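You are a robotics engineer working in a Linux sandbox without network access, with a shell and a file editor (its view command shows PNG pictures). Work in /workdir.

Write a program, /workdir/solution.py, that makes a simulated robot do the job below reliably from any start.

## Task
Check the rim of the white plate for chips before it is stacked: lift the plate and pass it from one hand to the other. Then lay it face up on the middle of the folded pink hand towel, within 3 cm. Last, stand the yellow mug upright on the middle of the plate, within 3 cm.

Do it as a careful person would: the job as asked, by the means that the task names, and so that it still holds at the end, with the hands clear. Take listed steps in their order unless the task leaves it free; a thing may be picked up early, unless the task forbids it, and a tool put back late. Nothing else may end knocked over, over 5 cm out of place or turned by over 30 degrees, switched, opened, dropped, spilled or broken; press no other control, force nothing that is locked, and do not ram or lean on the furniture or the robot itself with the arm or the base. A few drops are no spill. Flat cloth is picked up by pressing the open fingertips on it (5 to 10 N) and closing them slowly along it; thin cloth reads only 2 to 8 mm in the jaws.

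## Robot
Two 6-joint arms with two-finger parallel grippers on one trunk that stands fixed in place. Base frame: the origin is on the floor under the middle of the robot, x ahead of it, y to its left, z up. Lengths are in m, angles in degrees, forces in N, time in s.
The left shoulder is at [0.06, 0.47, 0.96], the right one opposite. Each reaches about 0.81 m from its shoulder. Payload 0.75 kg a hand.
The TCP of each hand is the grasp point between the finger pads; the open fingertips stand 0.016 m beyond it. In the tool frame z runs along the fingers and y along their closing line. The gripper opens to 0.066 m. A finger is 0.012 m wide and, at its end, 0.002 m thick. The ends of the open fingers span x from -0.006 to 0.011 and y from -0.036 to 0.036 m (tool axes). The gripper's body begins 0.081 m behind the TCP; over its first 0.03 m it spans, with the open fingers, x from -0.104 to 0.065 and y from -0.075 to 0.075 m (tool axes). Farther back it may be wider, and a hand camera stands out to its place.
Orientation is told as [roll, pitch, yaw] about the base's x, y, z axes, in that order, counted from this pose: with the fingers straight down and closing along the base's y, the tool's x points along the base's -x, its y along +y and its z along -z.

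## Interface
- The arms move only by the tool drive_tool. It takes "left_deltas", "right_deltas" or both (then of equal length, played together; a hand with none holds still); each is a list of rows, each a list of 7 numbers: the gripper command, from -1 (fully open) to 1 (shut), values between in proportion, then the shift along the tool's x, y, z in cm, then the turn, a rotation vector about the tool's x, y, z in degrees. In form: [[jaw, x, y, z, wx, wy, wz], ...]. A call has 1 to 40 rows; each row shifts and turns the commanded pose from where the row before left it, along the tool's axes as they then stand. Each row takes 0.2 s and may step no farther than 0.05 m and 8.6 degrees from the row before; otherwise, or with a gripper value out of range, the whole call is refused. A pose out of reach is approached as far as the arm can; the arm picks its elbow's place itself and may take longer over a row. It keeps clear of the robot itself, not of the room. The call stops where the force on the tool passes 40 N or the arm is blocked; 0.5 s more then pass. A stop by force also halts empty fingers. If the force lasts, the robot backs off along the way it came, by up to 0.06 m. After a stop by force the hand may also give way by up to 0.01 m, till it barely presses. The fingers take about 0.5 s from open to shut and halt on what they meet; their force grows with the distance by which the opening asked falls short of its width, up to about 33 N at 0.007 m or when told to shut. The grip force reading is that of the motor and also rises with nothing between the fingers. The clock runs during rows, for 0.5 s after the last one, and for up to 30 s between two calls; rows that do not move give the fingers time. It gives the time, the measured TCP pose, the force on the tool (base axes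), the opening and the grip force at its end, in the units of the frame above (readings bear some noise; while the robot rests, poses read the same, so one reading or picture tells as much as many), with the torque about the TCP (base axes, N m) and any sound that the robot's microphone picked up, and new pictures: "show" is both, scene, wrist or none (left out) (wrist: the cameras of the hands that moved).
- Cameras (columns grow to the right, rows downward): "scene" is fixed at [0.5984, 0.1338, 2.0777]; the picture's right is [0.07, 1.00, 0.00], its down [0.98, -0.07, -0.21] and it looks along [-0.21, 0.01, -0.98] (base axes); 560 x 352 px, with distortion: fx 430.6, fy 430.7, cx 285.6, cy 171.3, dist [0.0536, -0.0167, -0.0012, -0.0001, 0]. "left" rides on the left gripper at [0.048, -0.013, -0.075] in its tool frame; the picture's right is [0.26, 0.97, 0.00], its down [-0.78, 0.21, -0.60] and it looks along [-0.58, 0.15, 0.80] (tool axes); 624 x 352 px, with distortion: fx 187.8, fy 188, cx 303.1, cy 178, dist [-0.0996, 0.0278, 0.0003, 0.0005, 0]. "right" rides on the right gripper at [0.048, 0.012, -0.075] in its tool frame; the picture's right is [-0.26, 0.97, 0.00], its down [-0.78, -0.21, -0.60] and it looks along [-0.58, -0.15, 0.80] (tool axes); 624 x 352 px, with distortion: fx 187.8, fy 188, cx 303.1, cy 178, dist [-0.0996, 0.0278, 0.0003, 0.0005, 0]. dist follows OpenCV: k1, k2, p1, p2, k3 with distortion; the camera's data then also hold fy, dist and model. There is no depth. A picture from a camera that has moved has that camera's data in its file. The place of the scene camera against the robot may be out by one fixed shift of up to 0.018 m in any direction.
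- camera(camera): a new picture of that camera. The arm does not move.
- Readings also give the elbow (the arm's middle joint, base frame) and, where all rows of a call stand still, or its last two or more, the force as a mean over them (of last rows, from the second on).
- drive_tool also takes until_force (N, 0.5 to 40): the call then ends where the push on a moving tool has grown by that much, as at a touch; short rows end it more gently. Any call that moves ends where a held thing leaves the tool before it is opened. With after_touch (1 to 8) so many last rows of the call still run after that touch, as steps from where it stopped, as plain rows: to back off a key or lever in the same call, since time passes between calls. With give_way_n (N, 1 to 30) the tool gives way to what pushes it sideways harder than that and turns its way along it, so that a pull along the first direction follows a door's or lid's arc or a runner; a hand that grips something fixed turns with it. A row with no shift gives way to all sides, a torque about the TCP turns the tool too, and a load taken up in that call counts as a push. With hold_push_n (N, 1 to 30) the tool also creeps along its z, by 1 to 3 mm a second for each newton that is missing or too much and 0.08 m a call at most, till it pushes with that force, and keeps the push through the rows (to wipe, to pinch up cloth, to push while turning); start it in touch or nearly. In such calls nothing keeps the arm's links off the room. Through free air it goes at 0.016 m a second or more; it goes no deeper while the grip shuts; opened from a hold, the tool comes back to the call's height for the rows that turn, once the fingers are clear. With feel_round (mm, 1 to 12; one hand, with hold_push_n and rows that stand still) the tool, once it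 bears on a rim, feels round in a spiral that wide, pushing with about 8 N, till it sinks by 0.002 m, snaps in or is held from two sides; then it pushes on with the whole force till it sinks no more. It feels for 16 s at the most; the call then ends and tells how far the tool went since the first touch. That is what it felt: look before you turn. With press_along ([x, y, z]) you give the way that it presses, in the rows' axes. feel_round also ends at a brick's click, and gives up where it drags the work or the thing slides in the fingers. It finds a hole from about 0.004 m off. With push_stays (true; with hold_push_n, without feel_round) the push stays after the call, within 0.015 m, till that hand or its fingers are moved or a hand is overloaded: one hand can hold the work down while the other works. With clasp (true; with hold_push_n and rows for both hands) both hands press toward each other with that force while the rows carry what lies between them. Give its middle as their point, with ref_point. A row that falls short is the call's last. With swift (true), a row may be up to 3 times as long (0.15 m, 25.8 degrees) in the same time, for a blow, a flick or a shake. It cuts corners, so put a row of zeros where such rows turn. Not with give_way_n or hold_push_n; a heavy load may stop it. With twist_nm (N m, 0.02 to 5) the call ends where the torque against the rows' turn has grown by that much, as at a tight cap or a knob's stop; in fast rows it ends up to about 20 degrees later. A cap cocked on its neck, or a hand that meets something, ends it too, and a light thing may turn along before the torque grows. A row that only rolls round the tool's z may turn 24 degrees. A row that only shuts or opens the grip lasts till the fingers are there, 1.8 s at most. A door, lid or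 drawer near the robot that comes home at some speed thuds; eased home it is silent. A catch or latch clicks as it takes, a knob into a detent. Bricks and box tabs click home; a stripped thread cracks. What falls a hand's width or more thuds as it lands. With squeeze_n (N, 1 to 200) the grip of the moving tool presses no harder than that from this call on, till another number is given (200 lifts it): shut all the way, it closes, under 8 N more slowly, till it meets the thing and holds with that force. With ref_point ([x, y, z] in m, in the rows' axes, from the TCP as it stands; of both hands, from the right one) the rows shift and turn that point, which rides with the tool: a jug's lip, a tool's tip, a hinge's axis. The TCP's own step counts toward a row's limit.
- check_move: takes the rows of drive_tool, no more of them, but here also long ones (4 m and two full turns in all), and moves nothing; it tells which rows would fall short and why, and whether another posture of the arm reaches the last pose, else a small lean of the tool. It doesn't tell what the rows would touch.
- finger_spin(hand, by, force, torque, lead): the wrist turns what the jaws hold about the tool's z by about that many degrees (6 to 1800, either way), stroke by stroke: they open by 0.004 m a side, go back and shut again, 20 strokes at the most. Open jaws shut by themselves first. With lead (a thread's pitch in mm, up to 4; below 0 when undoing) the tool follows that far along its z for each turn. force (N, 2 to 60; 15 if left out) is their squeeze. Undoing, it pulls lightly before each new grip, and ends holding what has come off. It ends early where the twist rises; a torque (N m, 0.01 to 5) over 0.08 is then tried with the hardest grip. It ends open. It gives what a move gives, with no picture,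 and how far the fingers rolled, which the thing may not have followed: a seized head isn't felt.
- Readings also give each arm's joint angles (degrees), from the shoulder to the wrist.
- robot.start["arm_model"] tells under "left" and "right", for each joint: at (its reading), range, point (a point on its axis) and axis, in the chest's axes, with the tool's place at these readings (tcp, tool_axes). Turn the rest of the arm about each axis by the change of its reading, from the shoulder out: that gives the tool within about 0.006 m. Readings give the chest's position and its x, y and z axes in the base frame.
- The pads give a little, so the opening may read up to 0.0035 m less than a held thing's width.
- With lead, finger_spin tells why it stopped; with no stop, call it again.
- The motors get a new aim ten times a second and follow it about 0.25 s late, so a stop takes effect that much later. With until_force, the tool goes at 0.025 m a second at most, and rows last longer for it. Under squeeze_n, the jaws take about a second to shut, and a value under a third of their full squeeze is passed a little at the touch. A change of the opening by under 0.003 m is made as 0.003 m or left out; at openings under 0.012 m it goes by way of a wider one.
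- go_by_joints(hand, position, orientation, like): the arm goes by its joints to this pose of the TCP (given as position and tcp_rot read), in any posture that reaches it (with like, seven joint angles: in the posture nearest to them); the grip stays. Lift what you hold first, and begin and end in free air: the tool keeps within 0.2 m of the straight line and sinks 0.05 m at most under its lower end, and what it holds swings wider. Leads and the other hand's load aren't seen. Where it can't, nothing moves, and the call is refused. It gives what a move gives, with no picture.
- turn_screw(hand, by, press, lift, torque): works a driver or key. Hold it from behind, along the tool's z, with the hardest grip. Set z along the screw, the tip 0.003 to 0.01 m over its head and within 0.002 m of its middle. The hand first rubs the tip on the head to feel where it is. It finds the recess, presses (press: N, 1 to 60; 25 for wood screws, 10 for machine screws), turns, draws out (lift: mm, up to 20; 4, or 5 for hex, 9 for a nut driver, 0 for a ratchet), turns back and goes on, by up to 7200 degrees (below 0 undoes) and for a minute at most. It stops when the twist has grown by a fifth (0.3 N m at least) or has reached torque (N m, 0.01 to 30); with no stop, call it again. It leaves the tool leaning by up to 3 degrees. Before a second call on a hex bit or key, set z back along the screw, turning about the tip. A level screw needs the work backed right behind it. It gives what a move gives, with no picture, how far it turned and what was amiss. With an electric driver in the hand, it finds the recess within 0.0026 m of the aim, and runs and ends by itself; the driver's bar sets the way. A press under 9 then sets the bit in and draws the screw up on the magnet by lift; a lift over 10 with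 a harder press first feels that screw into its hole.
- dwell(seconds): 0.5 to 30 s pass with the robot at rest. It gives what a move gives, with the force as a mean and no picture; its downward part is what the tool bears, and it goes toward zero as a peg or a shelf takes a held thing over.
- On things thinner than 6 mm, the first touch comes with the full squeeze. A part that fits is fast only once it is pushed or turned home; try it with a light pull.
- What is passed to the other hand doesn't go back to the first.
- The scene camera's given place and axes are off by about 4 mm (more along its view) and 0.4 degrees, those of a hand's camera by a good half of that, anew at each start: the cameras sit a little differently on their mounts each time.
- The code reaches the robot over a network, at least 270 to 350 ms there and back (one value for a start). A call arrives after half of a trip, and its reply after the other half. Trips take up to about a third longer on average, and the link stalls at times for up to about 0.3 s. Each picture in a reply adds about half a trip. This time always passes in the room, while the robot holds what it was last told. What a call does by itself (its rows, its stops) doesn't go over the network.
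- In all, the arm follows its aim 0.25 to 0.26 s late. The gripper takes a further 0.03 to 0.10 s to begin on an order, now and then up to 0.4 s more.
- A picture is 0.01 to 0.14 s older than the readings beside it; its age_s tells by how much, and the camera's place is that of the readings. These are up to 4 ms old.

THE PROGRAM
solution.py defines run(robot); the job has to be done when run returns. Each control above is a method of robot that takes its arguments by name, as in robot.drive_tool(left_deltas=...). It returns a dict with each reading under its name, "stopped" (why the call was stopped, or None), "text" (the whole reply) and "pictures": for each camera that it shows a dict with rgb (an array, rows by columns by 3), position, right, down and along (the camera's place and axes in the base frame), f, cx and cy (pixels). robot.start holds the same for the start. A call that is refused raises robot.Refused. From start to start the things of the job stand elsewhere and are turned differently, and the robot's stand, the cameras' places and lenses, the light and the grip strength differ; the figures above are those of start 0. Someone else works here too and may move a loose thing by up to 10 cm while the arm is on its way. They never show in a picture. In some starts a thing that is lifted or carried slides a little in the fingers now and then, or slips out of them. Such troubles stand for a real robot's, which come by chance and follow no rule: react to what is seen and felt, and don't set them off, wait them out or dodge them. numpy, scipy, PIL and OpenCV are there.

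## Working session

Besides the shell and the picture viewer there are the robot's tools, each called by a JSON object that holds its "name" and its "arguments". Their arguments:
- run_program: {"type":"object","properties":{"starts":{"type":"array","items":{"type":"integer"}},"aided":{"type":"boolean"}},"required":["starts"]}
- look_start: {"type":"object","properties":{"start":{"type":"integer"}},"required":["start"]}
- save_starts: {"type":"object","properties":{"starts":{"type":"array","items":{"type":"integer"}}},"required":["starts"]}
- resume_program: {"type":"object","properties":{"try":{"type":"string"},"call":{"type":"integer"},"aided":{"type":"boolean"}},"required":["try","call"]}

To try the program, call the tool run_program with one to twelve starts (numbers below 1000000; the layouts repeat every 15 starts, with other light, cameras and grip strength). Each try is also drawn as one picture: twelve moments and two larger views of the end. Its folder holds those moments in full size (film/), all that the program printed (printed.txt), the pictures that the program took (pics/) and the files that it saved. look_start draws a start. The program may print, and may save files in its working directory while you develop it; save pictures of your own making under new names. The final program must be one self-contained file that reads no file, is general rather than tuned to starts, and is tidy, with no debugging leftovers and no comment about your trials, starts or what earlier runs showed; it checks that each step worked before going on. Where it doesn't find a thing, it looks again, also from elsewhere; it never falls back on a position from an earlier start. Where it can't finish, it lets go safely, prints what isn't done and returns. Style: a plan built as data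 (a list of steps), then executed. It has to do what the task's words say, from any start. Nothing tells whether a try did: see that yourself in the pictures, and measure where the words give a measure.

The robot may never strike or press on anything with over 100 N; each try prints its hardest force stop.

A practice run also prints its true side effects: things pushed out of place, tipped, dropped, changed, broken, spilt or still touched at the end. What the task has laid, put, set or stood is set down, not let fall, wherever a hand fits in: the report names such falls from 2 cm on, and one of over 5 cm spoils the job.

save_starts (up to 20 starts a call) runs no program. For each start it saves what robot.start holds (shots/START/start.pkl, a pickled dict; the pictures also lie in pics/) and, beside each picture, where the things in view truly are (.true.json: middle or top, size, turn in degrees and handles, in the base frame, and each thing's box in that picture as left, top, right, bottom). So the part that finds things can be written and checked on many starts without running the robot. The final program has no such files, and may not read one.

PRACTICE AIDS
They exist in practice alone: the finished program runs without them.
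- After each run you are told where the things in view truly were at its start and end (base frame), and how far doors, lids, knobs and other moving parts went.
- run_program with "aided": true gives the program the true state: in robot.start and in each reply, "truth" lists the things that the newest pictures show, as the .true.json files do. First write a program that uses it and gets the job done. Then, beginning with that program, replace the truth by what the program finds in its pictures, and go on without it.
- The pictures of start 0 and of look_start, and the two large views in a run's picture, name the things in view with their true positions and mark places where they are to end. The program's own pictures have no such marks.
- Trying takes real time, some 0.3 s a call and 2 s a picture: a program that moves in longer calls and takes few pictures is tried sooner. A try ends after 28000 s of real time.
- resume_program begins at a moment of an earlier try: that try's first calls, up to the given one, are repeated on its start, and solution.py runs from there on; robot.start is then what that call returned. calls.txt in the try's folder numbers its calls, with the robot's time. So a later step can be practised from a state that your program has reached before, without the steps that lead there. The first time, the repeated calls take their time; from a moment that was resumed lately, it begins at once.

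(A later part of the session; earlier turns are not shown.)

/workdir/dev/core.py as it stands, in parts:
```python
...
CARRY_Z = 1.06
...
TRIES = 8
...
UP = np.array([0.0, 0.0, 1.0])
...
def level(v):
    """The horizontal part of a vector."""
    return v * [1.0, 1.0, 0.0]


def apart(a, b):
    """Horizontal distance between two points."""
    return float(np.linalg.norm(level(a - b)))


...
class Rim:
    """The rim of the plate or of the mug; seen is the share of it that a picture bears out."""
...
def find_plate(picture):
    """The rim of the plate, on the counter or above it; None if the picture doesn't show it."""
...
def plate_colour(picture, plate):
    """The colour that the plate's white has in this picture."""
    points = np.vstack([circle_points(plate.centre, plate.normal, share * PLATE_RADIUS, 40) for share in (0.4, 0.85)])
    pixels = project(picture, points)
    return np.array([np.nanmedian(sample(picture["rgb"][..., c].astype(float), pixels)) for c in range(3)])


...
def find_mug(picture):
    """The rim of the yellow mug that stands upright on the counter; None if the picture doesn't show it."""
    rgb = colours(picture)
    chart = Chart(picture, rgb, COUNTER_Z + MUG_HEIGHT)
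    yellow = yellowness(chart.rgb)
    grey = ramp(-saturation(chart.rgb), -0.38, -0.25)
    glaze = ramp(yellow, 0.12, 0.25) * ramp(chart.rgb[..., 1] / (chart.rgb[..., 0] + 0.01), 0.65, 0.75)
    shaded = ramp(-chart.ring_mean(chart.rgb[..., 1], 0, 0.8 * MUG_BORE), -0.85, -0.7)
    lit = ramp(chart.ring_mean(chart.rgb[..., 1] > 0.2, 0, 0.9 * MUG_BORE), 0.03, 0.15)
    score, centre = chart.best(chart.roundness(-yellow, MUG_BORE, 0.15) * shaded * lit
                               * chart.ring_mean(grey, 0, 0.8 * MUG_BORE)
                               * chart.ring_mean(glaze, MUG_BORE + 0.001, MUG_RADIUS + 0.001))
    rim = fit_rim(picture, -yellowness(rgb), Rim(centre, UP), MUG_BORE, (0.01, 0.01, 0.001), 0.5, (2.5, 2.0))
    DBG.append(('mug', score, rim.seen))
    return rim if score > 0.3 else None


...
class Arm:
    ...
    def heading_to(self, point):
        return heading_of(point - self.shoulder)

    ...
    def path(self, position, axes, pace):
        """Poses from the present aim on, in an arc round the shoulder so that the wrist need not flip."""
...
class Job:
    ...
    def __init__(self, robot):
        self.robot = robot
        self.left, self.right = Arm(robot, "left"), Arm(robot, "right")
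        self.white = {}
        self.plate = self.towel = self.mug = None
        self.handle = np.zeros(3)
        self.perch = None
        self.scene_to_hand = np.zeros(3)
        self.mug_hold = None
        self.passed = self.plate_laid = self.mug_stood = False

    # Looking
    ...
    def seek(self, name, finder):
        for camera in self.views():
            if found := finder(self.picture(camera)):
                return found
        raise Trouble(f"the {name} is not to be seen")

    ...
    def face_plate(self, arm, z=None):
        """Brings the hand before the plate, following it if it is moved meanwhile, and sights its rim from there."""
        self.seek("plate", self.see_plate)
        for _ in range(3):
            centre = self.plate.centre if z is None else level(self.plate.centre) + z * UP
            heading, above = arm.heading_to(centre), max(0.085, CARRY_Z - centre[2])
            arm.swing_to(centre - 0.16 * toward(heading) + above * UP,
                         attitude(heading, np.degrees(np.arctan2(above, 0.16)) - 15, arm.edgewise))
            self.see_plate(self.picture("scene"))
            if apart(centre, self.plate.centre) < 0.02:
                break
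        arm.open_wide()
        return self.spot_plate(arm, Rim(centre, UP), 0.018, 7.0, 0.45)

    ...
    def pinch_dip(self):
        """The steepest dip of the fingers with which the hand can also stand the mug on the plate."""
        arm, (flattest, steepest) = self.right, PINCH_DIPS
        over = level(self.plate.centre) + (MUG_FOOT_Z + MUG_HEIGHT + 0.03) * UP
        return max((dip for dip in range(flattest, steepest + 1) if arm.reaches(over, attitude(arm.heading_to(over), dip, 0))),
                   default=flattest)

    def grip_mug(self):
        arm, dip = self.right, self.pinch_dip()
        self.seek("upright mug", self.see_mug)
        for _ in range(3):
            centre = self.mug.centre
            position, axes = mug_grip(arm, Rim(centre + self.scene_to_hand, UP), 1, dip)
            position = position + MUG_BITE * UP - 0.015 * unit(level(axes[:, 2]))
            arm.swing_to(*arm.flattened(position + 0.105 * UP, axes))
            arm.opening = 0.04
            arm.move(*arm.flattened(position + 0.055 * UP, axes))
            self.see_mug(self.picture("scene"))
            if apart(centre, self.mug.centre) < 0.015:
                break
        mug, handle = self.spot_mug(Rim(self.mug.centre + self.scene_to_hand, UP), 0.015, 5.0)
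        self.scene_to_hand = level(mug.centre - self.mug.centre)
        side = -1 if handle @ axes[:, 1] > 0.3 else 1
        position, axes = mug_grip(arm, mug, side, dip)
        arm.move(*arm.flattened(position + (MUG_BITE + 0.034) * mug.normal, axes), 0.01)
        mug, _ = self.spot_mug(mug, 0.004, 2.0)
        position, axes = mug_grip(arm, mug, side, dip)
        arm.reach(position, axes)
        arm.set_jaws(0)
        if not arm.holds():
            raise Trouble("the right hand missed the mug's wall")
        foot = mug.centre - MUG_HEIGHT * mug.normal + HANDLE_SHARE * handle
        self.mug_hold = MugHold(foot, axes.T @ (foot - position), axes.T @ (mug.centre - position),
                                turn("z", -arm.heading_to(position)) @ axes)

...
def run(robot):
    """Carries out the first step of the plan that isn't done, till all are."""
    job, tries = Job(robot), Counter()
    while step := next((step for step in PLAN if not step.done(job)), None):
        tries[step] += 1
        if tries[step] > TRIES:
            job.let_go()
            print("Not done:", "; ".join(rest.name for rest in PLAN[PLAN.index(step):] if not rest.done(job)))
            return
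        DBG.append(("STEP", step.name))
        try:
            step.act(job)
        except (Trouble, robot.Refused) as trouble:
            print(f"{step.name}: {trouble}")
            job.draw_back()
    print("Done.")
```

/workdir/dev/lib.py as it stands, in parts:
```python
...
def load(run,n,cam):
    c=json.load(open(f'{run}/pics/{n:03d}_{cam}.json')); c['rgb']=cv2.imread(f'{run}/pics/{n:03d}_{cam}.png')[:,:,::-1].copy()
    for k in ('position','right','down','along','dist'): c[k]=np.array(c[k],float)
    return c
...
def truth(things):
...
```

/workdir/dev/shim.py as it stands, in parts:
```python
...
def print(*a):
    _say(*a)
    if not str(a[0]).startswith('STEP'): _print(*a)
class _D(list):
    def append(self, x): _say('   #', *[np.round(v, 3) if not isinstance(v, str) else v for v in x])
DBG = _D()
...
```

```bash
cd /workdir/dev && sed -n 1,20p ../runs/017_start77/trace.txt; sed -n 92,140p ../runs/017_start77/trace.txt; ls ../runs/017_start77 ../runs/017_start77/pics | head -70; cat v1.py
```

```text
   # STEP find the plate, the towel and the mug
1 cam scene P[0.46,0.27,0.967]y-90.0t0 F[0.456,-0.045,0.888]y82.0t0 M[0.319,-0.337,0.908]y-90.0t0
   # plate 0.412 0.267
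2 cam scene P[0.46,0.27,0.967]y-90.0t0 F[0.456,-0.045,0.888]y82.0t0 M[0.319,-0.337,0.908]y-90.0t0
   # plate 0.415 0.275
3 go l 3.9 [0.3341,0.4689,1.1435] [0.0,-3.1,-0.1] [11,0,8] 0.0659 0.1 [-16,91,0,102,0] 
4 go r 5.2 [0.329,-0.4699,1.1509] [-0.1,-4.8,-0.2] [1,-1,8] 0.0659 0.0 [-18,91,0,102,0] 
5 cam scene P[0.46,0.27,0.967]y-90.0t0 F[0.456,-0.045,0.888]y82.0t0 M[0.319,-0.337,0.908]y-90.0t0
   # plate 0.976 0.933
6 cam scene P[0.46,0.27,0.967]y-90.0t0 F[0.456,-0.045,0.888]y82.0t0 M[0.319,-0.337,0.908]y-90.0t0
   # towel -0.006 -0.007 0.958 0.855
   # mug 0.903 0.867
   # handle 0.999 265
   # STEP lift the plate
7 cam scene P[0.46,0.27,0.967]y-90.0t0 F[0.456,-0.045,0.888]y82.0t0 M[0.319,-0.337,0.908]y-90.0t0
   # plate 0.978 0.942
8 go l 11.0 [0.3203,0.3401,1.0597] [-75.8,0.1,63.8] [8,-4,5] 0.0659 0.0 [-49,157,8,-4,82] 
9 cam scene P[0.46,0.27,0.967]y-90.0t0 F[0.456,-0.045,0.888]y82.0t0 M[0.319,-0.337,0.908]y-90.0t0
   # plate 0.952 0.9
10 cam left P[0.46,0.27,0.967]y-90.0t0 F[0.456,-0.045,0.888]y82.0t0 M[0.319,-0.337,0.908]y-90.0t0
   # plate 0.888 0.95
   # offset [ 8.166  1.997 -0.   ]
   # strayed cm2 0.0
   # STEP fetch the mug
61 cam scene P[0.445,-0.049,0.924]y-128.0t0 F[0.456,-0.045,0.886]y82.0t0 M[0.319,-0.337,0.908]y-90.0t0
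   # mug on plate 0.124
   # mug 0.677 0.767
   # handle 1.0 260
62 go r 92.7 [0.2958,-0.2928,1.0483] [0.2,-16.2,36.6] [1,2,-8] 0.0297 0.0 [-23,116,0,70,0] 
63 dr r 94.1 [0.2963,-0.2943,1.0122] [0.0,-17.6,36.8] [1,0,7] 0.0398 0.1 [-23,124,0,61,0] 
64 cam scene P[0.445,-0.049,0.924]y-128.0t0 F[0.456,-0.045,0.886]y82.0t0 M[0.319,-0.337,0.908]y-90.0t0
   # mug on plate 0.134
   # mug 0.341 0.325
   # handle 1.0 65
65 go r 96.4 [0.3513,-0.2305,1.0534] [-0.1,-17.1,39.4] [-9,-8,-7] 0.0398 0.0 [-8,102,0,69,0] 
66 dr r 97.8 [0.3523,-0.2287,1.0091] [-0.1,-17.8,39.7] [0,2,6] 0.0398 0.0 [-6,109,0,60,0] 
67 cam scene P[0.445,-0.049,0.924]y-128.0t0 F[0.456,-0.045,0.886]y82.0t0 M[0.319,-0.337,0.908]y-90.0t0
   # mug on plate 0.129
   # mug 0.215 0.433
68 cam right P[0.445,-0.049,0.924]y-128.0t0 F[0.456,-0.045,0.886]y82.0t0 M[0.319,-0.337,0.908]y-90.0t0
   # spotmug [ 0.397 -0.178  0.955] [-1.075 -0.446] 0.275
   # glaze 0.227
fetch the mug: the right hand's camera doesn't show the mug's rim
69 dr l 100.8 [0.3317,0.4697,1.145] [0.1,-4.1,0.0] [3,0,1] 0.0658 0.1 [-17,92,0,101,0] 
70 dr r 102.3 [0.3517,-0.229,1.0074] [-0.1,-17.6,39.6] [-1,0,3] 0.0398 0.1 [-6,109,0,60,0] 
71 dr r 103.8 [0.3519,-0.229,1.0072] [-0.1,-17.6,39.6] [0,-1,3] 0.0398 0.0 [-6,109,0,60,0] 
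72 dr r 105.8 [0.3416,-0.2385,1.0406] [-0.1,-15.8,39.5] [0,0,-9] 0.0398 0.1 [-9,105,0,68,0] 
73 dr r 106.8 [0.3422,-0.2381,1.0545] [-0.1,-15.8,39.4] [1,0,-8] 0.0398 0.0 [-9,103,0,71,0] 
74 go r 108.6 [0.3334,-0.4685,1.1396] [0.1,-3.1,0.2] [1,0,-9] 0.0398 0.0 [-16,92,0,101,0] 
   # STEP fetch the mug
75 cam scene P[0.445,-0.049,0.924]y-128.0t0 F[0.456,-0.045,0.886]y82.0t0 M[0.319,-0.337,0.908]y-90.0t0
   # mug on plate 0.13
   # mug 0.906 0.842
   # handle 0.996 265
76 go r 111.2 [0.2985,-0.2977,1.0539] [0.1,-16.4,35.8] [10,6,7] 0.0398 0.1 [-23,116,0,71,0] 
77 dr r 112.7 [0.2962,-0.2976,1.0108] [0.2,-17.6,36.0] [2,1,6] 0.0398 0.2 [-23,124,0,61,0] 
78 cam scene P[0.445,-0.049,0.924]y-128.0t0 F[0.456,-0.045,0.886]y82.0t0 M[0.319,-0.337,0.908]y-90.0t0
   # mug on plate 0.122
   # mug 0.333 0.275
   # handle 1.0 75
79 go r 115.0 [0.3477,-0.2285,1.054] [0.0,-17.2,39.9] [-8,-8,-7] 0.0398 0.1 [-8,102,0,69,0] 
80 dr r 116.6 [0.3497,-0.2258,1.0085] [0.1,-17.7,40.0] [1,2,7] 0.0398 0.0 [-6,109,0,60,0] 
81 cam scene P[0.445,-0.049,0.924]y-128.0t0 F[0.456,-0.045,0.886]y82.0t0 M[0.319,-0.337,0.908]y-90.0t0
   # mug on plate 0.133
   # mug 0.238 0.4
82 cam right P[0.445,-0.049,0.924]y-128.0t0 F[0.456,-0.045,0.886]y82.0t0 M[0.319,-0.337,0.908]y-90.0t0
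   # spotmug [ 0.415 -0.17   0.937] [-3.725  0.702] 0.367
   # glaze 0.219
fetch the mug: the right hand's camera doesn't show the mug's rim
../runs/017_start77:
calls.txt
film
film.png
log.pkl
pics
printed.txt
solution.py
trace.txt

../runs/017_start77/pics:
000_left.json
000_left.png
000_right.json
000_right.png
000_scene.json
000_scene.png
001_scene.json
001_scene.png
002_scene.json
002_scene.png
005_scene.json
005_scene.png
006_scene.json
006_scene.png
007_scene.json
007_scene.png
009_scene.json
009_scene.png
010_left.json
010_left.png
012_left.json
012_left.png
016_left.json
016_left.png
024_scene.json
024_scene.png
026_scene.json
026_scene.png
027_right.json
027_right.png
029_right.json
029_right.png
033_right.json
033_right.png
041_scene.json
041_scene.png
043_scene.json
043_scene.png
045_scene.json
045_scene.png
070_scene.json
070_scene.png
071_scene.json
071_scene.png
074_scene.json
074_scene.png
077_scene.json
077_scene.png
078_right.json
078_right.png
086_scene.json
086_scene.png
089_scene.json
089_scene.png
092_scene.json
092_scene.png
093_right.json
093_right.png
101_scene.json
import sys; sys.path.insert(0,'/workdir/dev')
from lib import *
def pic(run,n):
    L=pickle.load(open(f'/workdir/runs/{run}/log.pkl','rb'))
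    for k,name,kw,r in L:
        if k==n: return r['pictures'][kw['camera']], r
if __name__=='__main__':
    ims=[]
    for a in sys.argv[2:]:
        run,n=a.split(':'); p,r=pic(run,int(n)); im=big(p,1.5) if False else cv2.resize(p['rgb'][:,:,::-1].copy(),None,fx=1.4,fy=1.4,interpolation=cv2.INTER_CUBIC)
        cv2.putText(im,a,(5,15),0,0.5,(0,0,255),1); ims.append(im)
    cv2.imwrite('/tmp/v.png',grid(ims,int(sys.argv[1])))
```

```bash
cd /workdir/dev && python v1.py 2 017_start77:61 017_start77:64 017_start77:67 017_start77:68
```

```text
(no output)
```

View /tmp/v.png

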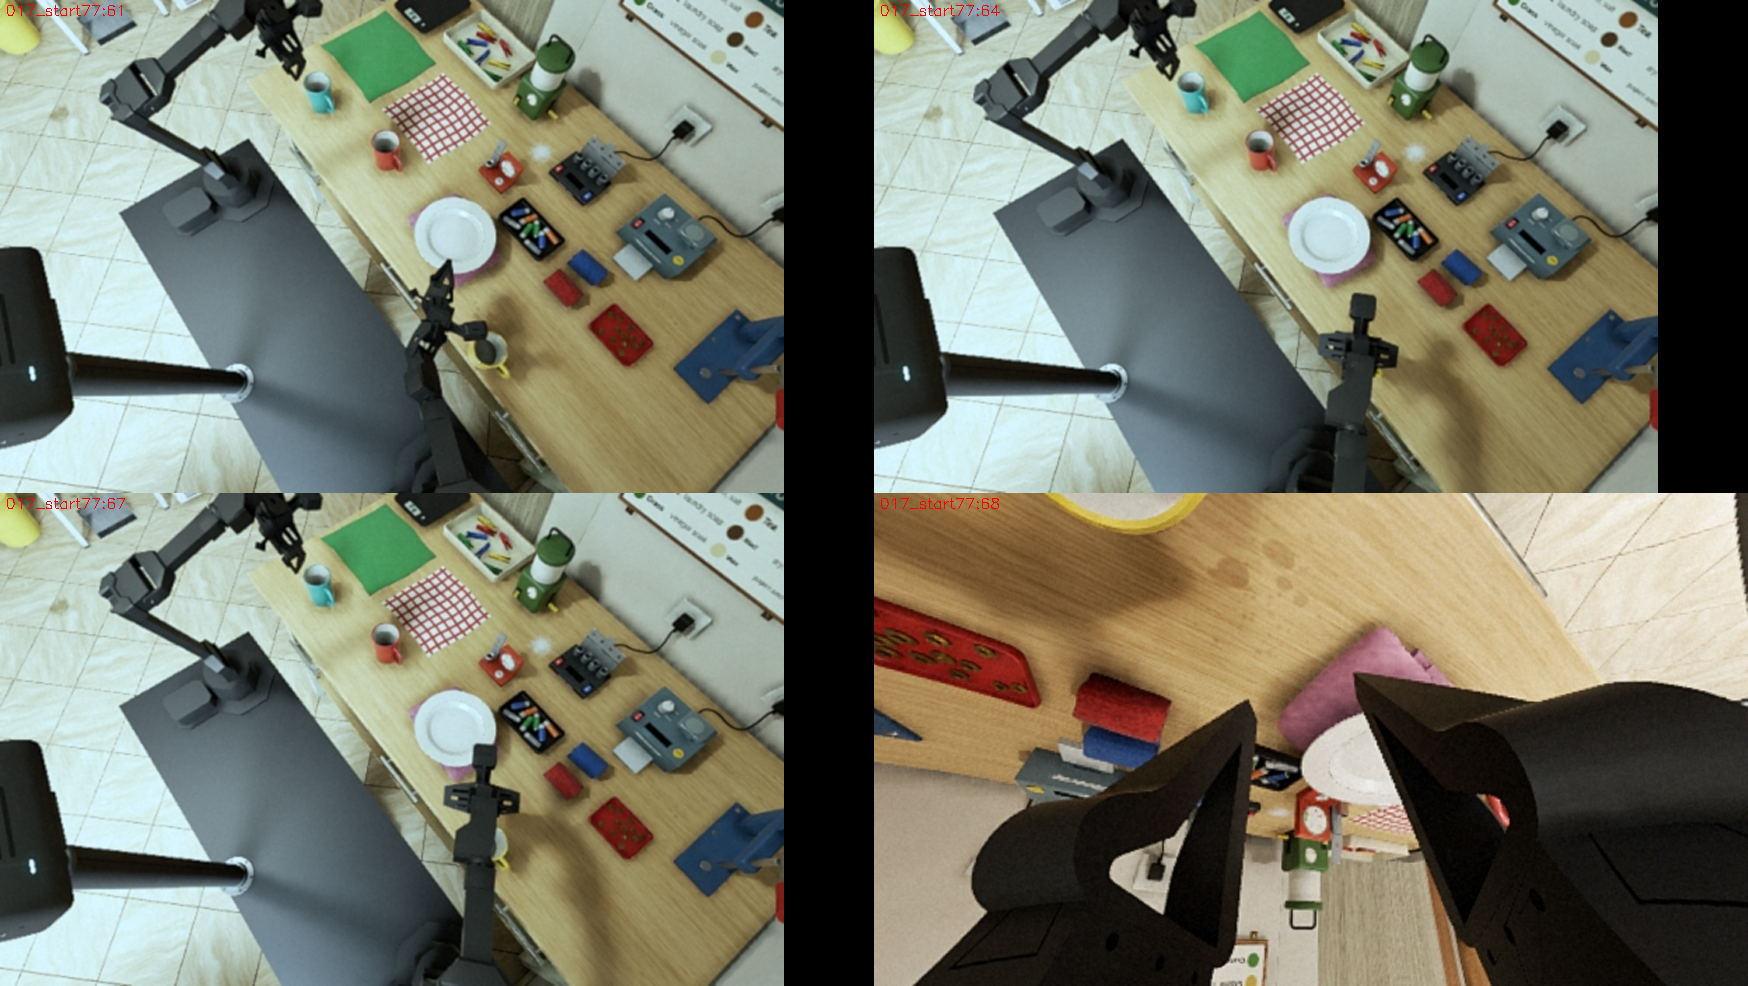

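```bash
cd /workdir/dev && cat lib.py; cat shim.py; ls ../runs | awk -F_ '{print $1}' | sort | uniq -c; nproc
```

```text
import numpy as np, cv2, pickle, json
from scipy.spatial.transform import Rotation as Rot
R0=np.diag([-1.,1,-1])
def rpy2R(r): return Rot.from_euler('xyz',r,degrees=True).as_matrix()@R0
def proj(c,P):
    P=np.atleast_2d(P)-np.array(c['position']); A=np.array([c['right'],c['down'],c['along']])
    q=P@A.T; x=q[:,0]/q[:,2]; y=q[:,1]/q[:,2]; k1,k2,p1,p2,k3=c['dist']; r=x*x+y*y
    s=1+k1*r+k2*r*r+k3*r**3
    return np.c_[c['cx']+c['f']*(x*s+2*p1*x*y+p2*(r+2*x*x)),c['cy']+c['fy']*(y*s+p1*(r+2*y*y)+2*p2*x*y)]
def circ(c,r,n=90):
    a=np.linspace(0,2*np.pi,n,endpoint=False); return np.array(c)+np.c_[r*np.cos(a),r*np.sin(a),0*a]
def load(run,n,cam):
    c=json.load(open(f'{run}/pics/{n:03d}_{cam}.json')); c['rgb']=cv2.imread(f'{run}/pics/{n:03d}_{cam}.png')[:,:,::-1].copy()
    for k in ('position','right','down','along','dist'): c[k]=np.array(c[k],float)
    return c
def big(c,s=2): return cv2.resize(c['rgb'][:,:,::-1].copy(),None,fx=s,fy=s,interpolation=cv2.INTER_CUBIC)
def dots(im,uv,col,s=2,r=1):
    for u in uv:
        if np.all(np.abs(u)<1e4): cv2.circle(im,(int(round((u[0]+.5)*s-.5)),int(round((u[1]+.5)*s-.5))),r,col,-1)
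def grid(ims,n):
    h=max(i.shape[0] for i in ims); w=max(i.shape[1] for i in ims)
    ims=[cv2.copyMakeBorder(i,0,h-i.shape[0],0,w-i.shape[1],cv2.BORDER_CONSTANT) for i in ims]
    while len(ims)%n: ims.append(ims[0]*0)
    return np.vstack([np.hstack(ims[i:i+n]) for i in range(0,len(ims),n)])
def shot(s):
    d=pickle.load(open(f'/workdir/shots/{s}/start.pkl','rb'))
    return d,truth(json.load(open(f'/workdir/shots/{s}/pics/000_scene.true.json'))['things'])
def truth(things):
    T={}
    for t in things:
        if t['name']=='plate': T['plate']=np.array(t['centre'])+[0,0,.012]; T['ptilt']=t.get('tilt')
        if t['name']=='folded hand towel': T['towel']=np.array(t['centre']); T['yaw']=t['yaw']
        if t['name']=='mug' and (t['centre'][1]<0.13 or t['centre'][2]>.93) and 'mug' not in T:
            c=np.array(t['centre']); a=np.radians(t['yaw']); T['mugbox']=c
            T['mug']=c-.0195*np.array([np.cos(a),np.sin(a),0])+[0,0,.047]; T['myaw']=t['yaw']; T['mtilt']=t.get('tilt')
    return T


# ---- development logging
import pickle as _pickle
np.set_printoptions(precision=3, suppress=True, linewidth=200)
_LINES = []
_print = print
def _say(*a): _LINES.append(' '.join(map(str, a)))
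def print(*a):
    _say(*a)
    if not str(a[0]).startswith('STEP'): _print(*a)
class _D(list):
    def append(self, x): _say('   #', *[np.round(v, 3) if not isinstance(v, str) else v for v in x])
DBG = _D()
class _Proxy:
    def __init__(s, robot): s._r, s.start, s.Refused, s.log, s.n = robot, robot.start, robot.Refused, [], 0
    def __getattr__(s, name):
        def call(**kw):
            r = getattr(s._r, name)(**kw); s.n += 1
            s.log.append((s.n, name, kw, r))
            heard = [f'{k}:{v}' for k, v in r.items() if 'sound' in k or 'heard' in k or 'micro' in k]
            if name == 'camera':
                _say(s.n, 'cam', kw['camera'], *[f"{t['name'][0].upper()}{t['centre']}y{t.get('yaw')}t{t.get('tilt')}".replace(' ', '') for t in r.get('truth', []) if t['name'] in ('plate', 'folded hand towel') or (t['name'] == 'mug' and t['centre'][1] < 0.16)], *heard)
            else:
                n = kw.get('hand') or ('left' if 'left_deltas' in kw else 'right')
                if n + '_position' in r:
                    _say(s.n, name[:2], n[0], r['t'], *[str(v).replace(' ', '') for v in (r[n + '_position'], r[n + '_tcp_rot'], np.round(r[n + '_force']).astype(int).tolist(), r[n + '_finger_gap'], r[n + '_gripper_force'], np.round(r[n + '_joint angles']).astype(int)[[1, 3, 4, 5, 6]].tolist())], r['stopped'] or '', *heard)
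            return r
        return call
_run = run
def run(robot):
    p = _Proxy(robot)
    try: _run(p)
    finally:
        _pickle.dump(p.log, open('log.pkl', 'wb')); open('trace.txt', 'w').write('\n'.join(_LINES) + '\n')
      1 002
      1 003
      2 006
      2 007
      3 008
     10 009
     12 010
      8 011
     12 012
     10 013
     12 014
     10 017
2
```

```bash
cd /workdir/dev && cat > t9.py <<'E'
import sys,glob; sys.path.insert(0,'/workdir/dev')
from lib import *
import importlib.util
src=open('core.py').read(); import types; C=types.ModuleType('C'); sys.modules['C']=C; C.DBG=[]; exec(src,C.__dict__)
rows=[]
for run in sorted(glob.glob('/workdir/runs/'+sys.argv[1])):
    try: L=pickle.load(open(run+'/log.pkl','rb'))
    except Exception: continue
    white=None; last=None
    for k,name,kw,r in L:
        if name!='camera' or 'truth' not in r: continue
        T=truth(r['truth']); 
        if 'mug' in T: last=T['mug']
        if kw['camera']!='scene': continue
        p=dict(r['pictures']['scene'])
        if white is None:
            pl=C.find_plate(p)
            if pl is None: continue
            white=C.plate_colour(p,pl)
        p['white']=white; C.DBG.clear()
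        m=C.find_mug(p); _,sc,seen=C.DBG[-1]
        err=C.apart(m.centre,last) if m and last is not None else np.nan
        rows.append((run.split('/')[-1],k,sc,seen,err,last[2] if last is not None else 0))
pickle.dump(rows,open('/tmp/t9_%s.pkl'%sys.argv[2],'wb'))
E
(python t9.py '01[0-2]_*' a & python t9.py '01[3-7]_*' b; wait); python - <<'E'
import pickle,numpy as np
R=pickle.load(open('/tmp/t9_a.pkl','rb'))+pickle.load(open('/tmp/t9_b.pkl','rb'))
print(len(R))
print('false'); 
for r in R:
    if r[4]>0.015: print(r[0],r[1],np.round(r[2:],3))
print('true weak')
for r in R:
    if r[4]<=0.015 and (r[2]<0.55 or r[3]<0.55): print(r[0],r[1],np.round(r[2:],3))
print('none', np.round(sorted([r[2] for r in R if np.isnan(r[4])])[-15:],2))
E
```

```text
812
false
010_start16 1 [0.842 0.717 0.016 0.955]
010_start16 2 [0.841 0.7   0.016 0.955]
010_start16 4 [0.834 0.7   0.016 0.955]
010_start16 16 [0.882 0.7   0.016 0.955]
010_start16 18 [0.878 0.683 0.016 0.955]
010_start16 36 [0.876 0.675 0.015 0.955]
010_start16 48 [0.86  0.675 0.017 0.955]
010_start16 49 [0.871 0.633 0.017 0.955]
010_start16 52 [0.832 0.742 0.015 0.955]
010_start16 77 [0.656 0.917 0.033 1.005]
010_start16 78 [0.64  0.892 0.033 1.005]
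010_start16 79 [0.658 0.9   0.033 1.005]
010_start17 83 [0.854 0.708 0.016 1.004]
010_start17 84 [0.852 0.742 0.016 1.004]
010_start17 85 [0.85  0.683 0.016 1.004]
010_start19 88 [0.661 0.983 0.022 1.005]
010_start19 89 [0.666 0.992 0.022 1.005]
010_start19 90 [0.663 1.    0.022 1.005]
010_start20 1 [0.729 0.725 0.025 0.955]
010_start20 2 [0.737 0.667 0.025 0.955]
010_start20 4 [0.719 0.708 0.025 0.955]
010_start20 16 [0.325 0.575 0.022 0.955]
010_start20 18 [0.342 0.525 0.023 0.955]
010_start20 35 [0.534 0.733 0.026 0.955]
010_start20 37 [0.592 0.533 0.022 0.955]
010_start20 39 [0.668 0.875 0.024 0.955]
010_start20 51 [0.505 0.725 0.025 0.955]
010_start20 52 [0.521 0.708 0.026 0.955]
010_start20 55 [0.341 0.667 0.022 0.955]
010_start20 58 [0.626 0.642 0.023 0.955]
010_start20 84 [0.514 0.933 0.044 1.005]
010_start20 85 [0.535 0.917 0.044 1.005]
010_start20 86 [0.512 0.9   0.044 1.005]
010_start21 1 [0.8   0.917 0.021 0.955]
010_start21 2 [0.807 0.95  0.021 0.955]
010_start21 4 [0.796 0.908 0.021 0.955]
010_start21 20 [0.845 0.9   0.021 0.955]
010_start21 22 [0.86  0.958 0.021 0.955]
010_start21 35 [0.821 0.958 0.021 0.955]
010_start21 37 [0.817 0.958 0.021 0.955]
010_start21 39 [0.826 0.967 0.021 0.955]
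010_start21 53 [0.822 0.967 0.021 0.955]
010_start21 54 [0.825 0.95  0.021 0.955]
010_start21 57 [0.405 0.675 0.021 0.955]
010_start21 84 [0.429 0.858 0.025 1.006]
010_start21 85 [0.433 0.842 0.025 1.006]
010_start21 86 [0.434 0.85  0.025 1.006]
010_start22 85 [0.647 0.858 0.027 1.006]
010_start22 86 [0.67  0.867 0.027 1.006]
010_start22 87 [0.665 0.883 0.027 1.006]
010_start23 1 [0.581 0.575 0.02  0.955]
010_start23 2 [0.585 0.542 0.02  0.955]
010_start23 4 [0.59  0.558 0.021 0.955]
010_start23 15 [0.642 0.758 0.019 0.955]
010_start23 17 [0.635 0.675 0.019 0.955]
010_start23 33 [0.836 0.758 0.021 0.955]
010_start23 35 [0.8   0.825 0.021 0.955]
010_start23 37 [0.818 0.783 0.021 0.955]
010_start23 54 [0.839 0.792 0.021 0.955]
010_start23 55 [0.837 0.817 0.021 0.955]
010_start23 58 [0.453 0.733 0.021 0.955]
010_start25 83 [0.563 0.858 0.017 1.005]
010_start25 84 [0.553 0.875 0.017 1.005]
010_start25 85 [0.56  0.883 0.017 1.005]
010_start26 85 [0.609 0.933 0.023 1.007]
010_start26 86 [0.609 0.9   0.023 1.007]
010_start26 87 [0.61  0.925 0.023 1.007]
011_start16 1 [0.842 0.717 0.016 0.955]
011_start16 2 [0.841 0.7   0.016 0.955]
011_start16 4 [0.835 0.717 0.016 0.955]
011_start16 16 [0.883 0.7   0.016 0.955]
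011_start16 18 [0.874 0.633 0.016 0.955]
011_start16 40 [0.881 0.683 0.015 0.955]
011_start16 42 [0.905 0.658 0.015 0.955]
011_start16 56 [0.902 0.642 0.015 0.955]
011_start16 58 [0.866 0.742 0.015 0.955]
011_start16 70 [0.878 0.6   0.017 0.955]
011_start16 71 [0.884 0.658 0.017 0.955]
011_start16 74 [0.826 0.667 0.016 0.955]
011_start16 102 [0.636 0.933 0.033 1.005]
011_start16 103 [0.635 0.925 0.033 1.005]
011_start17 89 [0.867 0.725 0.015 1.004]
011_start17 90 [0.868 0.7   0.015 1.004]
011_start19 99 [0.708 1.    0.022 1.005]
011_start19 100 [0.699 1.    0.022 1.005]
011_start20 1 [0.729 0.725 0.025 0.955]
011_start20 2 [0.736 0.658 0.025 0.955]
011_start20 4 [0.718 0.7   0.025 0.955]
011_start20 16 [0.336 0.592 0.022 0.955]
011_start20 18 [0.301 0.575 0.022 0.955]
011_start20 30 [0.658 0.658 0.027 0.955]
011_start20 32 [0.514 0.617 0.023 0.955]
011_start20 34 [0.83  0.9   0.025 0.955]
011_start20 49 [0.472 0.683 0.026 0.955]
011_start20 50 [0.469 0.7   0.026 0.955]
011_start20 53 [0.683 0.692 0.023 0.955]
011_start21 1 [0.8   0.917 0.021 0.955]
011_start21 2 [0.807 0.95  0.021 0.955]
011_start21 4 [0.796 0.908 0.021 0.955]
011_start21 16 [0.844 0.917 0.021 0.955]
011_start21 18 [0.865 0.958 0.021 0.955]
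011_start21 30 [0.816 0.967 0.021 0.955]
011_start21 32 [0.82  0.942 0.021 0.955]
011_start21 34 [0.822 0.967 0.021 0.955]
011_start21 48 [0.82  0.942 0.021 0.955]
011_start21 49 [0.833 0.958 0.021 0.955]
011_start21 60 [0.819 0.942 0.021 0.955]
011_start21 63 [0.441 0.708 0.02  0.955]
011_start22 122 [0.66  0.883 0.026 1.006]
011_start22 123 [0.665 0.883 0.026 1.006]
012_start28 1 [0.818 0.6   0.018 0.955]
012_start28 2 [0.817 0.6   0.018 0.955]
012_start28 4 [0.81  0.575 0.018 0.955]
012_start28 18 [0.822 0.558 0.018 0.955]
012_start28 20 [0.818 0.658 0.018 0.955]
012_start28 32 [0.831 0.683 0.019 0.955]
012_start28 34 [0.825 0.708 0.019 0.955]
012_start28 36 [0.825 0.683 0.019 0.955]
012_start28 55 [0.854 0.7   0.019 0.955]
012_start28 56 [0.852 0.7   0.019 0.955]
012_start28 59 [0.418 0.625 0.019 0.955]
012_start28 88 [0.406 0.575 0.03  1.003]
012_start28 89 [0.407 0.558 0.03  1.003]
012_start29 1 [0.763 0.667 0.019 0.955]
012_start29 2 [0.755 0.683 0.019 0.955]
012_start29 4 [0.758 0.683 0.019 0.955]
012_start29 16 [0.759 0.65  0.019 0.955]
012_start29 18 [0.744 0.667 0.019 0.955]
012_start29 30 [0.742 0.642 0.019 0.955]
012_start29 32 [0.743 0.683 0.019 0.955]
012_start29 34 [0.749 0.658 0.019 0.955]
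012_start29 49 [0.749 0.7   0.019 0.955]
012_start29 50 [0.736 0.683 0.019 0.955]
012_start31 1 [0.909 0.708 0.019 0.955]
012_start31 2 [0.908 0.683 0.019 0.955]
012_start31 4 [0.908 0.692 0.02  0.955]
012_start31 16 [0.802 0.617 0.018 0.955]
012_start31 18 [0.806 0.65  0.019 0.955]
012_start31 30 [0.953 0.775 0.019 0.955]
012_start31 32 [0.96  0.725 0.019 0.955]
012_start31 34 [0.922 0.7   0.02  0.955]
012_start31 47 [0.834 0.642 0.019 0.955]
012_start31 48 [0.84  0.683 0.019 0.955]
012_start31 51 [0.905 0.742 0.019 0.955]
012_start31 54 [0.483 0.567 0.016 0.955]
012_start31 80 [0.497 0.575 0.016 1.007]
012_start31 81 [0.491 0.567 0.016 1.007]
012_start32 1 [0.894 0.75  0.02  0.955]
012_start32 2 [0.899 0.7   0.02  0.955]
012_start32 4 [0.896 0.767 0.02  0.955]
012_start32 16 [0.899 0.8   0.02  0.955]
012_start32 18 [0.885 0.725 0.02  0.955]
012_start32 30 [0.499 0.675 0.018 0.955]
012_start32 32 [0.801 0.675 0.02  0.955]
012_start32 34 [0.891 0.825 0.02  0.955]
012_start32 49 [0.558 0.542 0.018 0.955]
012_start32 50 [0.536 0.608 0.018 0.955]
012_start32 53 [0.749 0.633 0.019 0.955]
012_start32 61 [0.345 0.592 0.034 0.996]
012_start32 77 [0.647 0.75  0.023 1.005]
012_start32 78 [0.641 0.75  0.023 1.005]
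012_start34 81 [0.405 0.942 0.026 1.005]
012_start34 82 [0.419 0.933 0.026 1.005]
012_start35 107 [0.708 0.917 0.023 1.005]
012_start35 108 [0.714 0.925 0.023 1.005]
012_start36 91 [0.647 1.    0.017 1.005]
012_start36 92 [0.644 1.    0.017 1.005]
012_start37 1 [0.835 0.658 0.016 0.955]
012_start37 2 [0.832 0.567 0.016 0.955]
012_start37 4 [0.847 0.65  0.016 0.955]
012_start37 18 [0.558 0.567 0.017 0.955]
012_start37 34 [0.86  0.667 0.015 0.955]
012_start37 53 [0.75  0.442 0.016 0.955]
012_start37 57 [0.437 0.442 0.018 0.955]
013_start28 1 [0.818 0.6   0.018 0.955]
013_start28 2 [0.817 0.6   0.018 0.955]
013_start28 4 [0.809 0.575 0.018 0.955]
013_start28 18 [0.821 0.55  0.018 0.955]
013_start28 20 [0.812 0.6   0.019 0.955]
013_start28 32 [0.829 0.683 0.019 0.955]
013_start28 34 [0.825 0.708 0.019 0.955]
013_start28 36 [0.824 0.692 0.019 0.955]
013_start28 55 [0.857 0.675 0.019 0.955]
013_start28 56 [0.855 0.708 0.019 0.955]
013_start28 59 [0.817 0.75  0.023 0.955]
013_start28 62 [0.601 0.633 0.02  0.955]
013_start28 88 [0.479 0.542 0.03  1.003]
013_start28 89 [0.481 0.533 0.03  1.003]
013_start39 1 [0.667 0.633 0.022 0.955]
013_start39 2 [0.671 0.592 0.021 0.955]
013_start39 4 [0.67  0.608 0.022 0.955]
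013_start39 16 [0.682 0.583 0.021 0.955]
013_start39 18 [0.738 0.525 0.021 0.955]
013_start39 30 [0.809 0.733 0.019 0.955]
013_start39 32 [0.793 0.733 0.019 0.955]
013_start39 34 [0.795 0.8   0.018 0.955]
013_start39 51 [0.775 0.625 0.019 0.955]
013_start39 52 [0.789 0.667 0.02  0.955]
013_start39 55 [0.511 0.683 0.017 0.955]
013_start39 58 [0.44  0.55  0.02  0.955]
013_start40 85 [0.773 0.817 0.02  1.004]
013_start40 86 [0.774 0.8   0.021 1.004]
013_start42 19 [0.747 0.717 0.015 0.955]
013_start42 21 [0.795 0.775 0.015 0.955]
013_start42 33 [0.778 0.867 0.016 0.955]
013_start42 35 [0.737 0.683 0.015 0.955]
013_start42 37 [0.784 0.767 0.015 0.955]
013_start42 57 [0.775 0.725 0.016 0.955]
013_start42 58 [0.772 0.7   0.016 0.955]
013_start42 81 [0.788 0.817 0.016 0.955]
013_start42 94 [0.795 0.733 0.016 0.955]
013_start42 126 [0.67  0.692 0.024 1.005]
013_start42 127 [0.671 0.7   0.024 1.005]
013_start44 1 [0.798 0.867 0.032 0.955]
013_start44 2 [0.8   0.875 0.032 0.955]
013_start44 4 [0.802 0.858 0.032 0.955]
013_start44 21 [0.816 0.892 0.033 0.955]
013_start44 23 [0.815 0.875 0.033 0.955]
013_start44 35 [0.804 0.858 0.032 0.955]
013_start44 37 [0.799 0.875 0.032 0.955]
013_start44 39 [0.8   0.875 0.032 0.955]
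013_start44 58 [0.807 0.892 0.032 0.955]
013_start44 59 [0.808 0.883 0.032 0.955]
013_start44 62 [0.447 0.767 0.033 0.955]
013_start44 89 [0.495 0.85  0.037 1.004]
013_start44 90 [0.496 0.842 0.037 1.004]
013_start45 125 [0.599 0.825 0.016 1.005]
013_start45 126 [0.601 0.833 0.016 1.005]
013_start46 80 [0.592 0.908 0.025 1.007]
013_start46 81 [0.596 0.908 0.025 1.007]
017_start55 86 [0.635 0.892 0.02  1.004]
017_start55 87 [0.64  0.908 0.02  1.004]
017_start69 87 [0.588 0.658 0.017 1.005]
017_start69 88 [0.595 0.717 0.018 1.005]
017_start70 83 [0.629 0.858 0.018 1.004]
017_start70 84 [0.647 0.833 0.018 1.004]
017_start72 1 [0.817 0.483 0.022 0.955]
017_start72 2 [0.821 0.567 0.022 0.955]
017_start72 4 [0.823 0.508 0.022 0.955]
017_start72 19 [0.871 0.8   0.024 0.955]
017_start72 21 [0.934 0.875 0.023 0.955]
017_start72 33 [0.9   0.8   0.024 0.955]
017_start72 35 [0.872 0.75  0.024 0.955]
017_start72 37 [0.875 0.817 0.024 0.955]
017_start72 58 [0.889 0.767 0.024 0.955]
017_start72 59 [0.896 0.758 0.024 0.955]
017_start72 62 [0.869 0.75  0.023 0.955]
017_start72 90 [0.635 0.908 0.037 1.007]
017_start72 91 [0.639 0.908 0.037 1.007]
017_start77 64 [0.341 0.325 0.099 0.955]
017_start77 78 [0.333 0.275 0.098 0.955]
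017_start77 92 [0.338 0.258 0.1   0.955]
017_start77 106 [0.328 0.283 0.101 0.955]
017_start77 120 [0.33  0.192 0.097 0.955]
017_start77 134 [0.326 0.2   0.097 0.955]
017_start77 148 [0.344 0.367 0.096 0.955]
017_start77 162 [0.337 0.35  0.096 0.955]
017_start78 1 [0.9   0.625 0.024 0.955]
017_start78 2 [0.903 0.667 0.025 0.955]
017_start78 4 [0.898 0.617 0.024 0.955]
017_start78 16 [0.873 0.817 0.024 0.955]
017_start78 18 [0.904 0.792 0.023 0.955]
017_start78 32 [0.912 0.633 0.023 0.955]
017_start78 34 [0.916 0.633 0.024 0.955]
017_start78 36 [0.945 0.742 0.024 0.955]
017_start78 54 [0.902 0.667 0.024 0.955]
017_start78 55 [0.907 0.675 0.024 0.955]
017_start82 1 [0.773 0.717 0.02  0.955]
017_start82 2 [0.774 0.683 0.02  0.955]
017_start82 4 [0.766 0.692 0.02  0.955]
017_start82 16 [0.328 0.533 0.019 0.955]
017_start82 34 [0.58  0.575 0.02  0.955]
017_start82 36 [0.772 0.775 0.021 0.955]
017_start82 38 [0.774 0.75  0.021 0.955]
017_start82 55 [0.77  0.758 0.021 0.955]
017_start82 56 [0.767 0.75  0.021 0.955]
017_start82 59 [0.425 0.592 0.02  0.955]
017_start82 89 [0.616 0.858 0.032 1.005]
017_start82 90 [0.616 0.867 0.032 1.005]
017_start84 85 [0.66  0.917 0.026 1.007]
017_start84 86 [0.653 0.917 0.026 1.007]
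017_start94 1 [0.808 0.833 0.022 0.955]
017_start94 2 [0.808 0.833 0.022 0.955]
017_start94 5 [0.802 0.833 0.022 0.955]
017_start94 6 [0.799 0.8   0.022 0.955]
017_start94 7 [0.804 0.8   0.022 0.955]
017_start94 9 [0.802 0.833 0.022 0.955]
017_start94 21 [0.805 0.817 0.022 0.955]
017_start94 23 [0.802 0.842 0.022 0.955]
017_start94 35 [0.791 0.858 0.022 0.955]
017_start94 37 [0.79  0.85  0.022 0.955]
017_start94 39 [0.802 0.9   0.022 0.955]
017_start94 57 [0.799 0.892 0.023 0.955]
017_start94 58 [0.787 0.825 0.022 0.955]
017_start94 87 [0.799 0.825 0.026 1.005]
017_start94 88 [0.802 0.875 0.026 1.005]
017_start95 1 [0.778 0.833 0.026 0.955]
017_start95 2 [0.782 0.8   0.026 0.955]
017_start95 4 [0.741 0.8   0.026 0.955]
017_start95 16 [0.762 0.775 0.024 0.955]
017_start95 18 [0.526 0.65  0.026 0.955]
017_start95 30 [0.561 0.492 0.025 0.955]
017_start95 32 [0.548 0.508 0.027 0.955]
017_start95 34 [0.883 0.775 0.027 0.955]
017_start95 55 [0.492 0.675 0.026 0.955]
017_start95 56 [0.472 0.617 0.026 0.955]
017_start95 59 [0.629 0.558 0.025 0.955]
017_start95 89 [0.722 0.817 0.036 1.006]
017_start95 90 [0.728 0.758 0.036 1.006]
true weak
010_start15 59 [0.516 0.475 0.008 0.955]
010_start17 36 [0.38  0.475 0.006 0.955]
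010_start17 60 [0.349 0.6   0.005 0.955]
010_start18 50 [0.914 0.492 0.01  0.955]
010_start18 53 [0.48  0.525 0.009 0.955]
010_start23 82 [0.539 0.767 0.012 1.005]
010_start23 83 [0.538 0.767 0.011 1.005]
010_start23 84 [0.541 0.75  0.011 1.005]
010_start24 1 [0.573 0.458 0.01  0.955]
010_start24 2 [0.574 0.458 0.01  0.955]
010_start24 4 [0.575 0.483 0.011 0.955]
010_start24 16 [0.512 0.625 0.01  0.955]
010_start24 18 [0.516 0.625 0.011 0.955]
010_start24 76 [0.327 0.475 0.011 1.005]
010_start24 77 [0.316 0.508 0.011 1.005]
010_start24 78 [0.33  0.483 0.011 1.005]
010_start25 2 [0.823 0.517 0.007 0.955]
010_start25 4 [0.817 0.508 0.007 0.955]
010_start25 18 [0.792 0.467 0.008 0.955]
010_start25 20 [0.772 0.458 0.009 0.955]
010_start25 38 [0.772 0.508 0.009 0.955]
010_start25 40 [0.827 0.492 0.007 0.955]
010_start25 56 [0.82  0.533 0.009 0.955]
010_start25 57 [0.819 0.517 0.009 0.955]
010_start26 20 [0.447 0.525 0.01  0.955]
010_start26 22 [0.538 0.65  0.013 0.955]
010_start26 42 [0.726 0.475 0.013 0.955]
010_start26 55 [0.73  0.458 0.014 0.955]
010_start26 56 [0.732 0.483 0.014 0.955]
011_start15 78 [0.519 0.483 0.008 0.955]
011_start17 30 [0.337 0.458 0.006 0.955]
011_start17 62 [0.372 0.567 0.005 0.955]
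011_start19 73 [0.334 0.558 0.011 0.955]
012_start30 20 [0.737 0.517 0.005 0.955]
012_start30 57 [0.622 0.525 0.007 0.955]
012_start30 64 [0.383 0.625 0.013 0.984]
012_start30 83 [0.437 0.625 0.013 1.005]
012_start30 84 [0.455 0.75  0.014 1.005]
012_start31 61 [0.322 0.325 0.012 0.979]
012_start33 50 [0.308 0.433 0.013 0.955]
012_start34 56 [0.316 0.542 0.005 0.955]
012_start36 2 [0.893 0.525 0.011 0.955]
012_start36 4 [0.892 0.542 0.011 0.955]
012_start36 16 [0.927 0.542 0.011 0.955]
012_start36 64 [0.435 0.65  0.011 0.955]
012_start37 54 [0.742 0.492 0.015 0.955]
012_start38 2 [0.714 0.533 0.006 0.955]
012_start38 4 [0.699 0.475 0.007 0.955]
012_start38 57 [0.487 0.617 0.007 0.955]
013_start40 59 [0.491 0.658 0.013 0.955]
013_start42 61 [0.446 0.617 0.014 0.955]
013_start45 4 [0.798 0.517 0.006 0.955]
013_start45 16 [0.8   0.533 0.006 0.955]
013_start45 18 [0.823 0.408 0.005 0.955]
013_start46 1 [0.881 0.533 0.006 0.955]
013_start46 2 [0.877 0.525 0.006 0.955]
013_start46 4 [0.875 0.533 0.006 0.955]
013_start46 18 [0.853 0.5   0.008 0.955]
013_start46 32 [0.922 0.5   0.006 0.955]
013_start46 34 [0.909 0.467 0.007 0.955]
013_start46 51 [0.874 0.392 0.008 0.955]
013_start46 52 [0.874 0.383 0.008 0.955]
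017_start55 30 [0.538 0.717 0.01  0.955]
017_start69 20 [0.547 0.567 0.013 0.955]
017_start70 59 [0.489 0.533 0.008 0.955]
017_start77 35 [0.393 0.592 0.01  0.955]
017_start78 86 [0.543 0.967 0.011 1.006]
017_start84 57 [0.44  0.625 0.005 0.955]
none [0.26 0.26 0.26 0.26 0.26 0.26 0.27 0.28 0.28 0.28 0.28 0.29 0.29 0.3
 0.3 ]
```

```bash
cd /workdir/dev && cp core.py core_v5.py && cat ed.py && python - <<'E'
s=open('core.py').read()
def rep(a,b):
    global s
    assert s.count(a)==1,(s.count(a),a); s=s.replace(a,b)
rep("return rim if score > 0.3 else None","return rim if score > 0.3 and score * rim.seen > 0.19 else None")
rep("        self.mug_hold = None\n","        self.mug_hold = None\n        self.retries = 0\n")
rep("heading, above = arm.heading_to(centre), max(0.085, CARRY_Z - centre[2])","heading, above = arm.heading_to(centre), max(0.085, CARRY_Z - centre[2]) + 0.02 * (self.retries % 2)")
rep('''    def grip_mug(self):
        arm, dip = self.right, self.pinch_dip()
        self.seek("upright mug", self.see_mug)
''','''    def face_mug(self, dip):
        """Brings the hand over the mug, following it if it is moved meanwhile; a retry looks from its other side."""
        arm = self.right
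        self.seek("upright mug", self.see_mug)
''')
rep("Rim(centre + self.scene_to_hand, UP), 1, dip)","Rim(centre + self.scene_to_hand, UP), (-1) ** self.retries, dip)")
rep('''        self.scene_to_hand = level(mug.centre - self.mug.centre)
        side = -1 if handle @ axes[:, 1] > 0.3 else 1
''','''        self.scene_to_hand = level(mug.centre - self.mug.centre)
        return mug, handle

    def grip_mug(self):
        """Pinches the mug's wall on the side away from its handle."""
        arm, dip = self.right, self.pinch_dip()
        mug, handle = self.face_mug(dip)
        side = -1 if handle @ arm.aim_axes[:, 1] > 0.3 else 1
''')
rep('''        tries[step] += 1
        if tries[step] > TRIES:
''','''        job.retries = tries[step]
        tries[step] += 1
        if tries[step] > TRIES:
''')
open('core.py','w').write(s)
E
cat core.py shim.py | sed 's/job.retries = tries\[step\]$/job.retries = tries[step] + 1/' > ../solution.py; grep -n "job.retries" ../solution.py
```

```text
import re
F='/workdir/dev/core.py'
def get(): return open(F).read()
def rep(a,b,n=1):
    s=get(); assert s.count(a)>=1,('missing',a); assert n!=1 or s.count(a)==1,('many',a); open(F,'w').write(s.replace(a,b))
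def block(start,end,new):
    s=get(); i=s.index(start); j=s.index(end,i+1) if end else len(s); open(F,'w').write(s[:i]+new+s[j:])
967:        job.retries = tries[step] + 1
```

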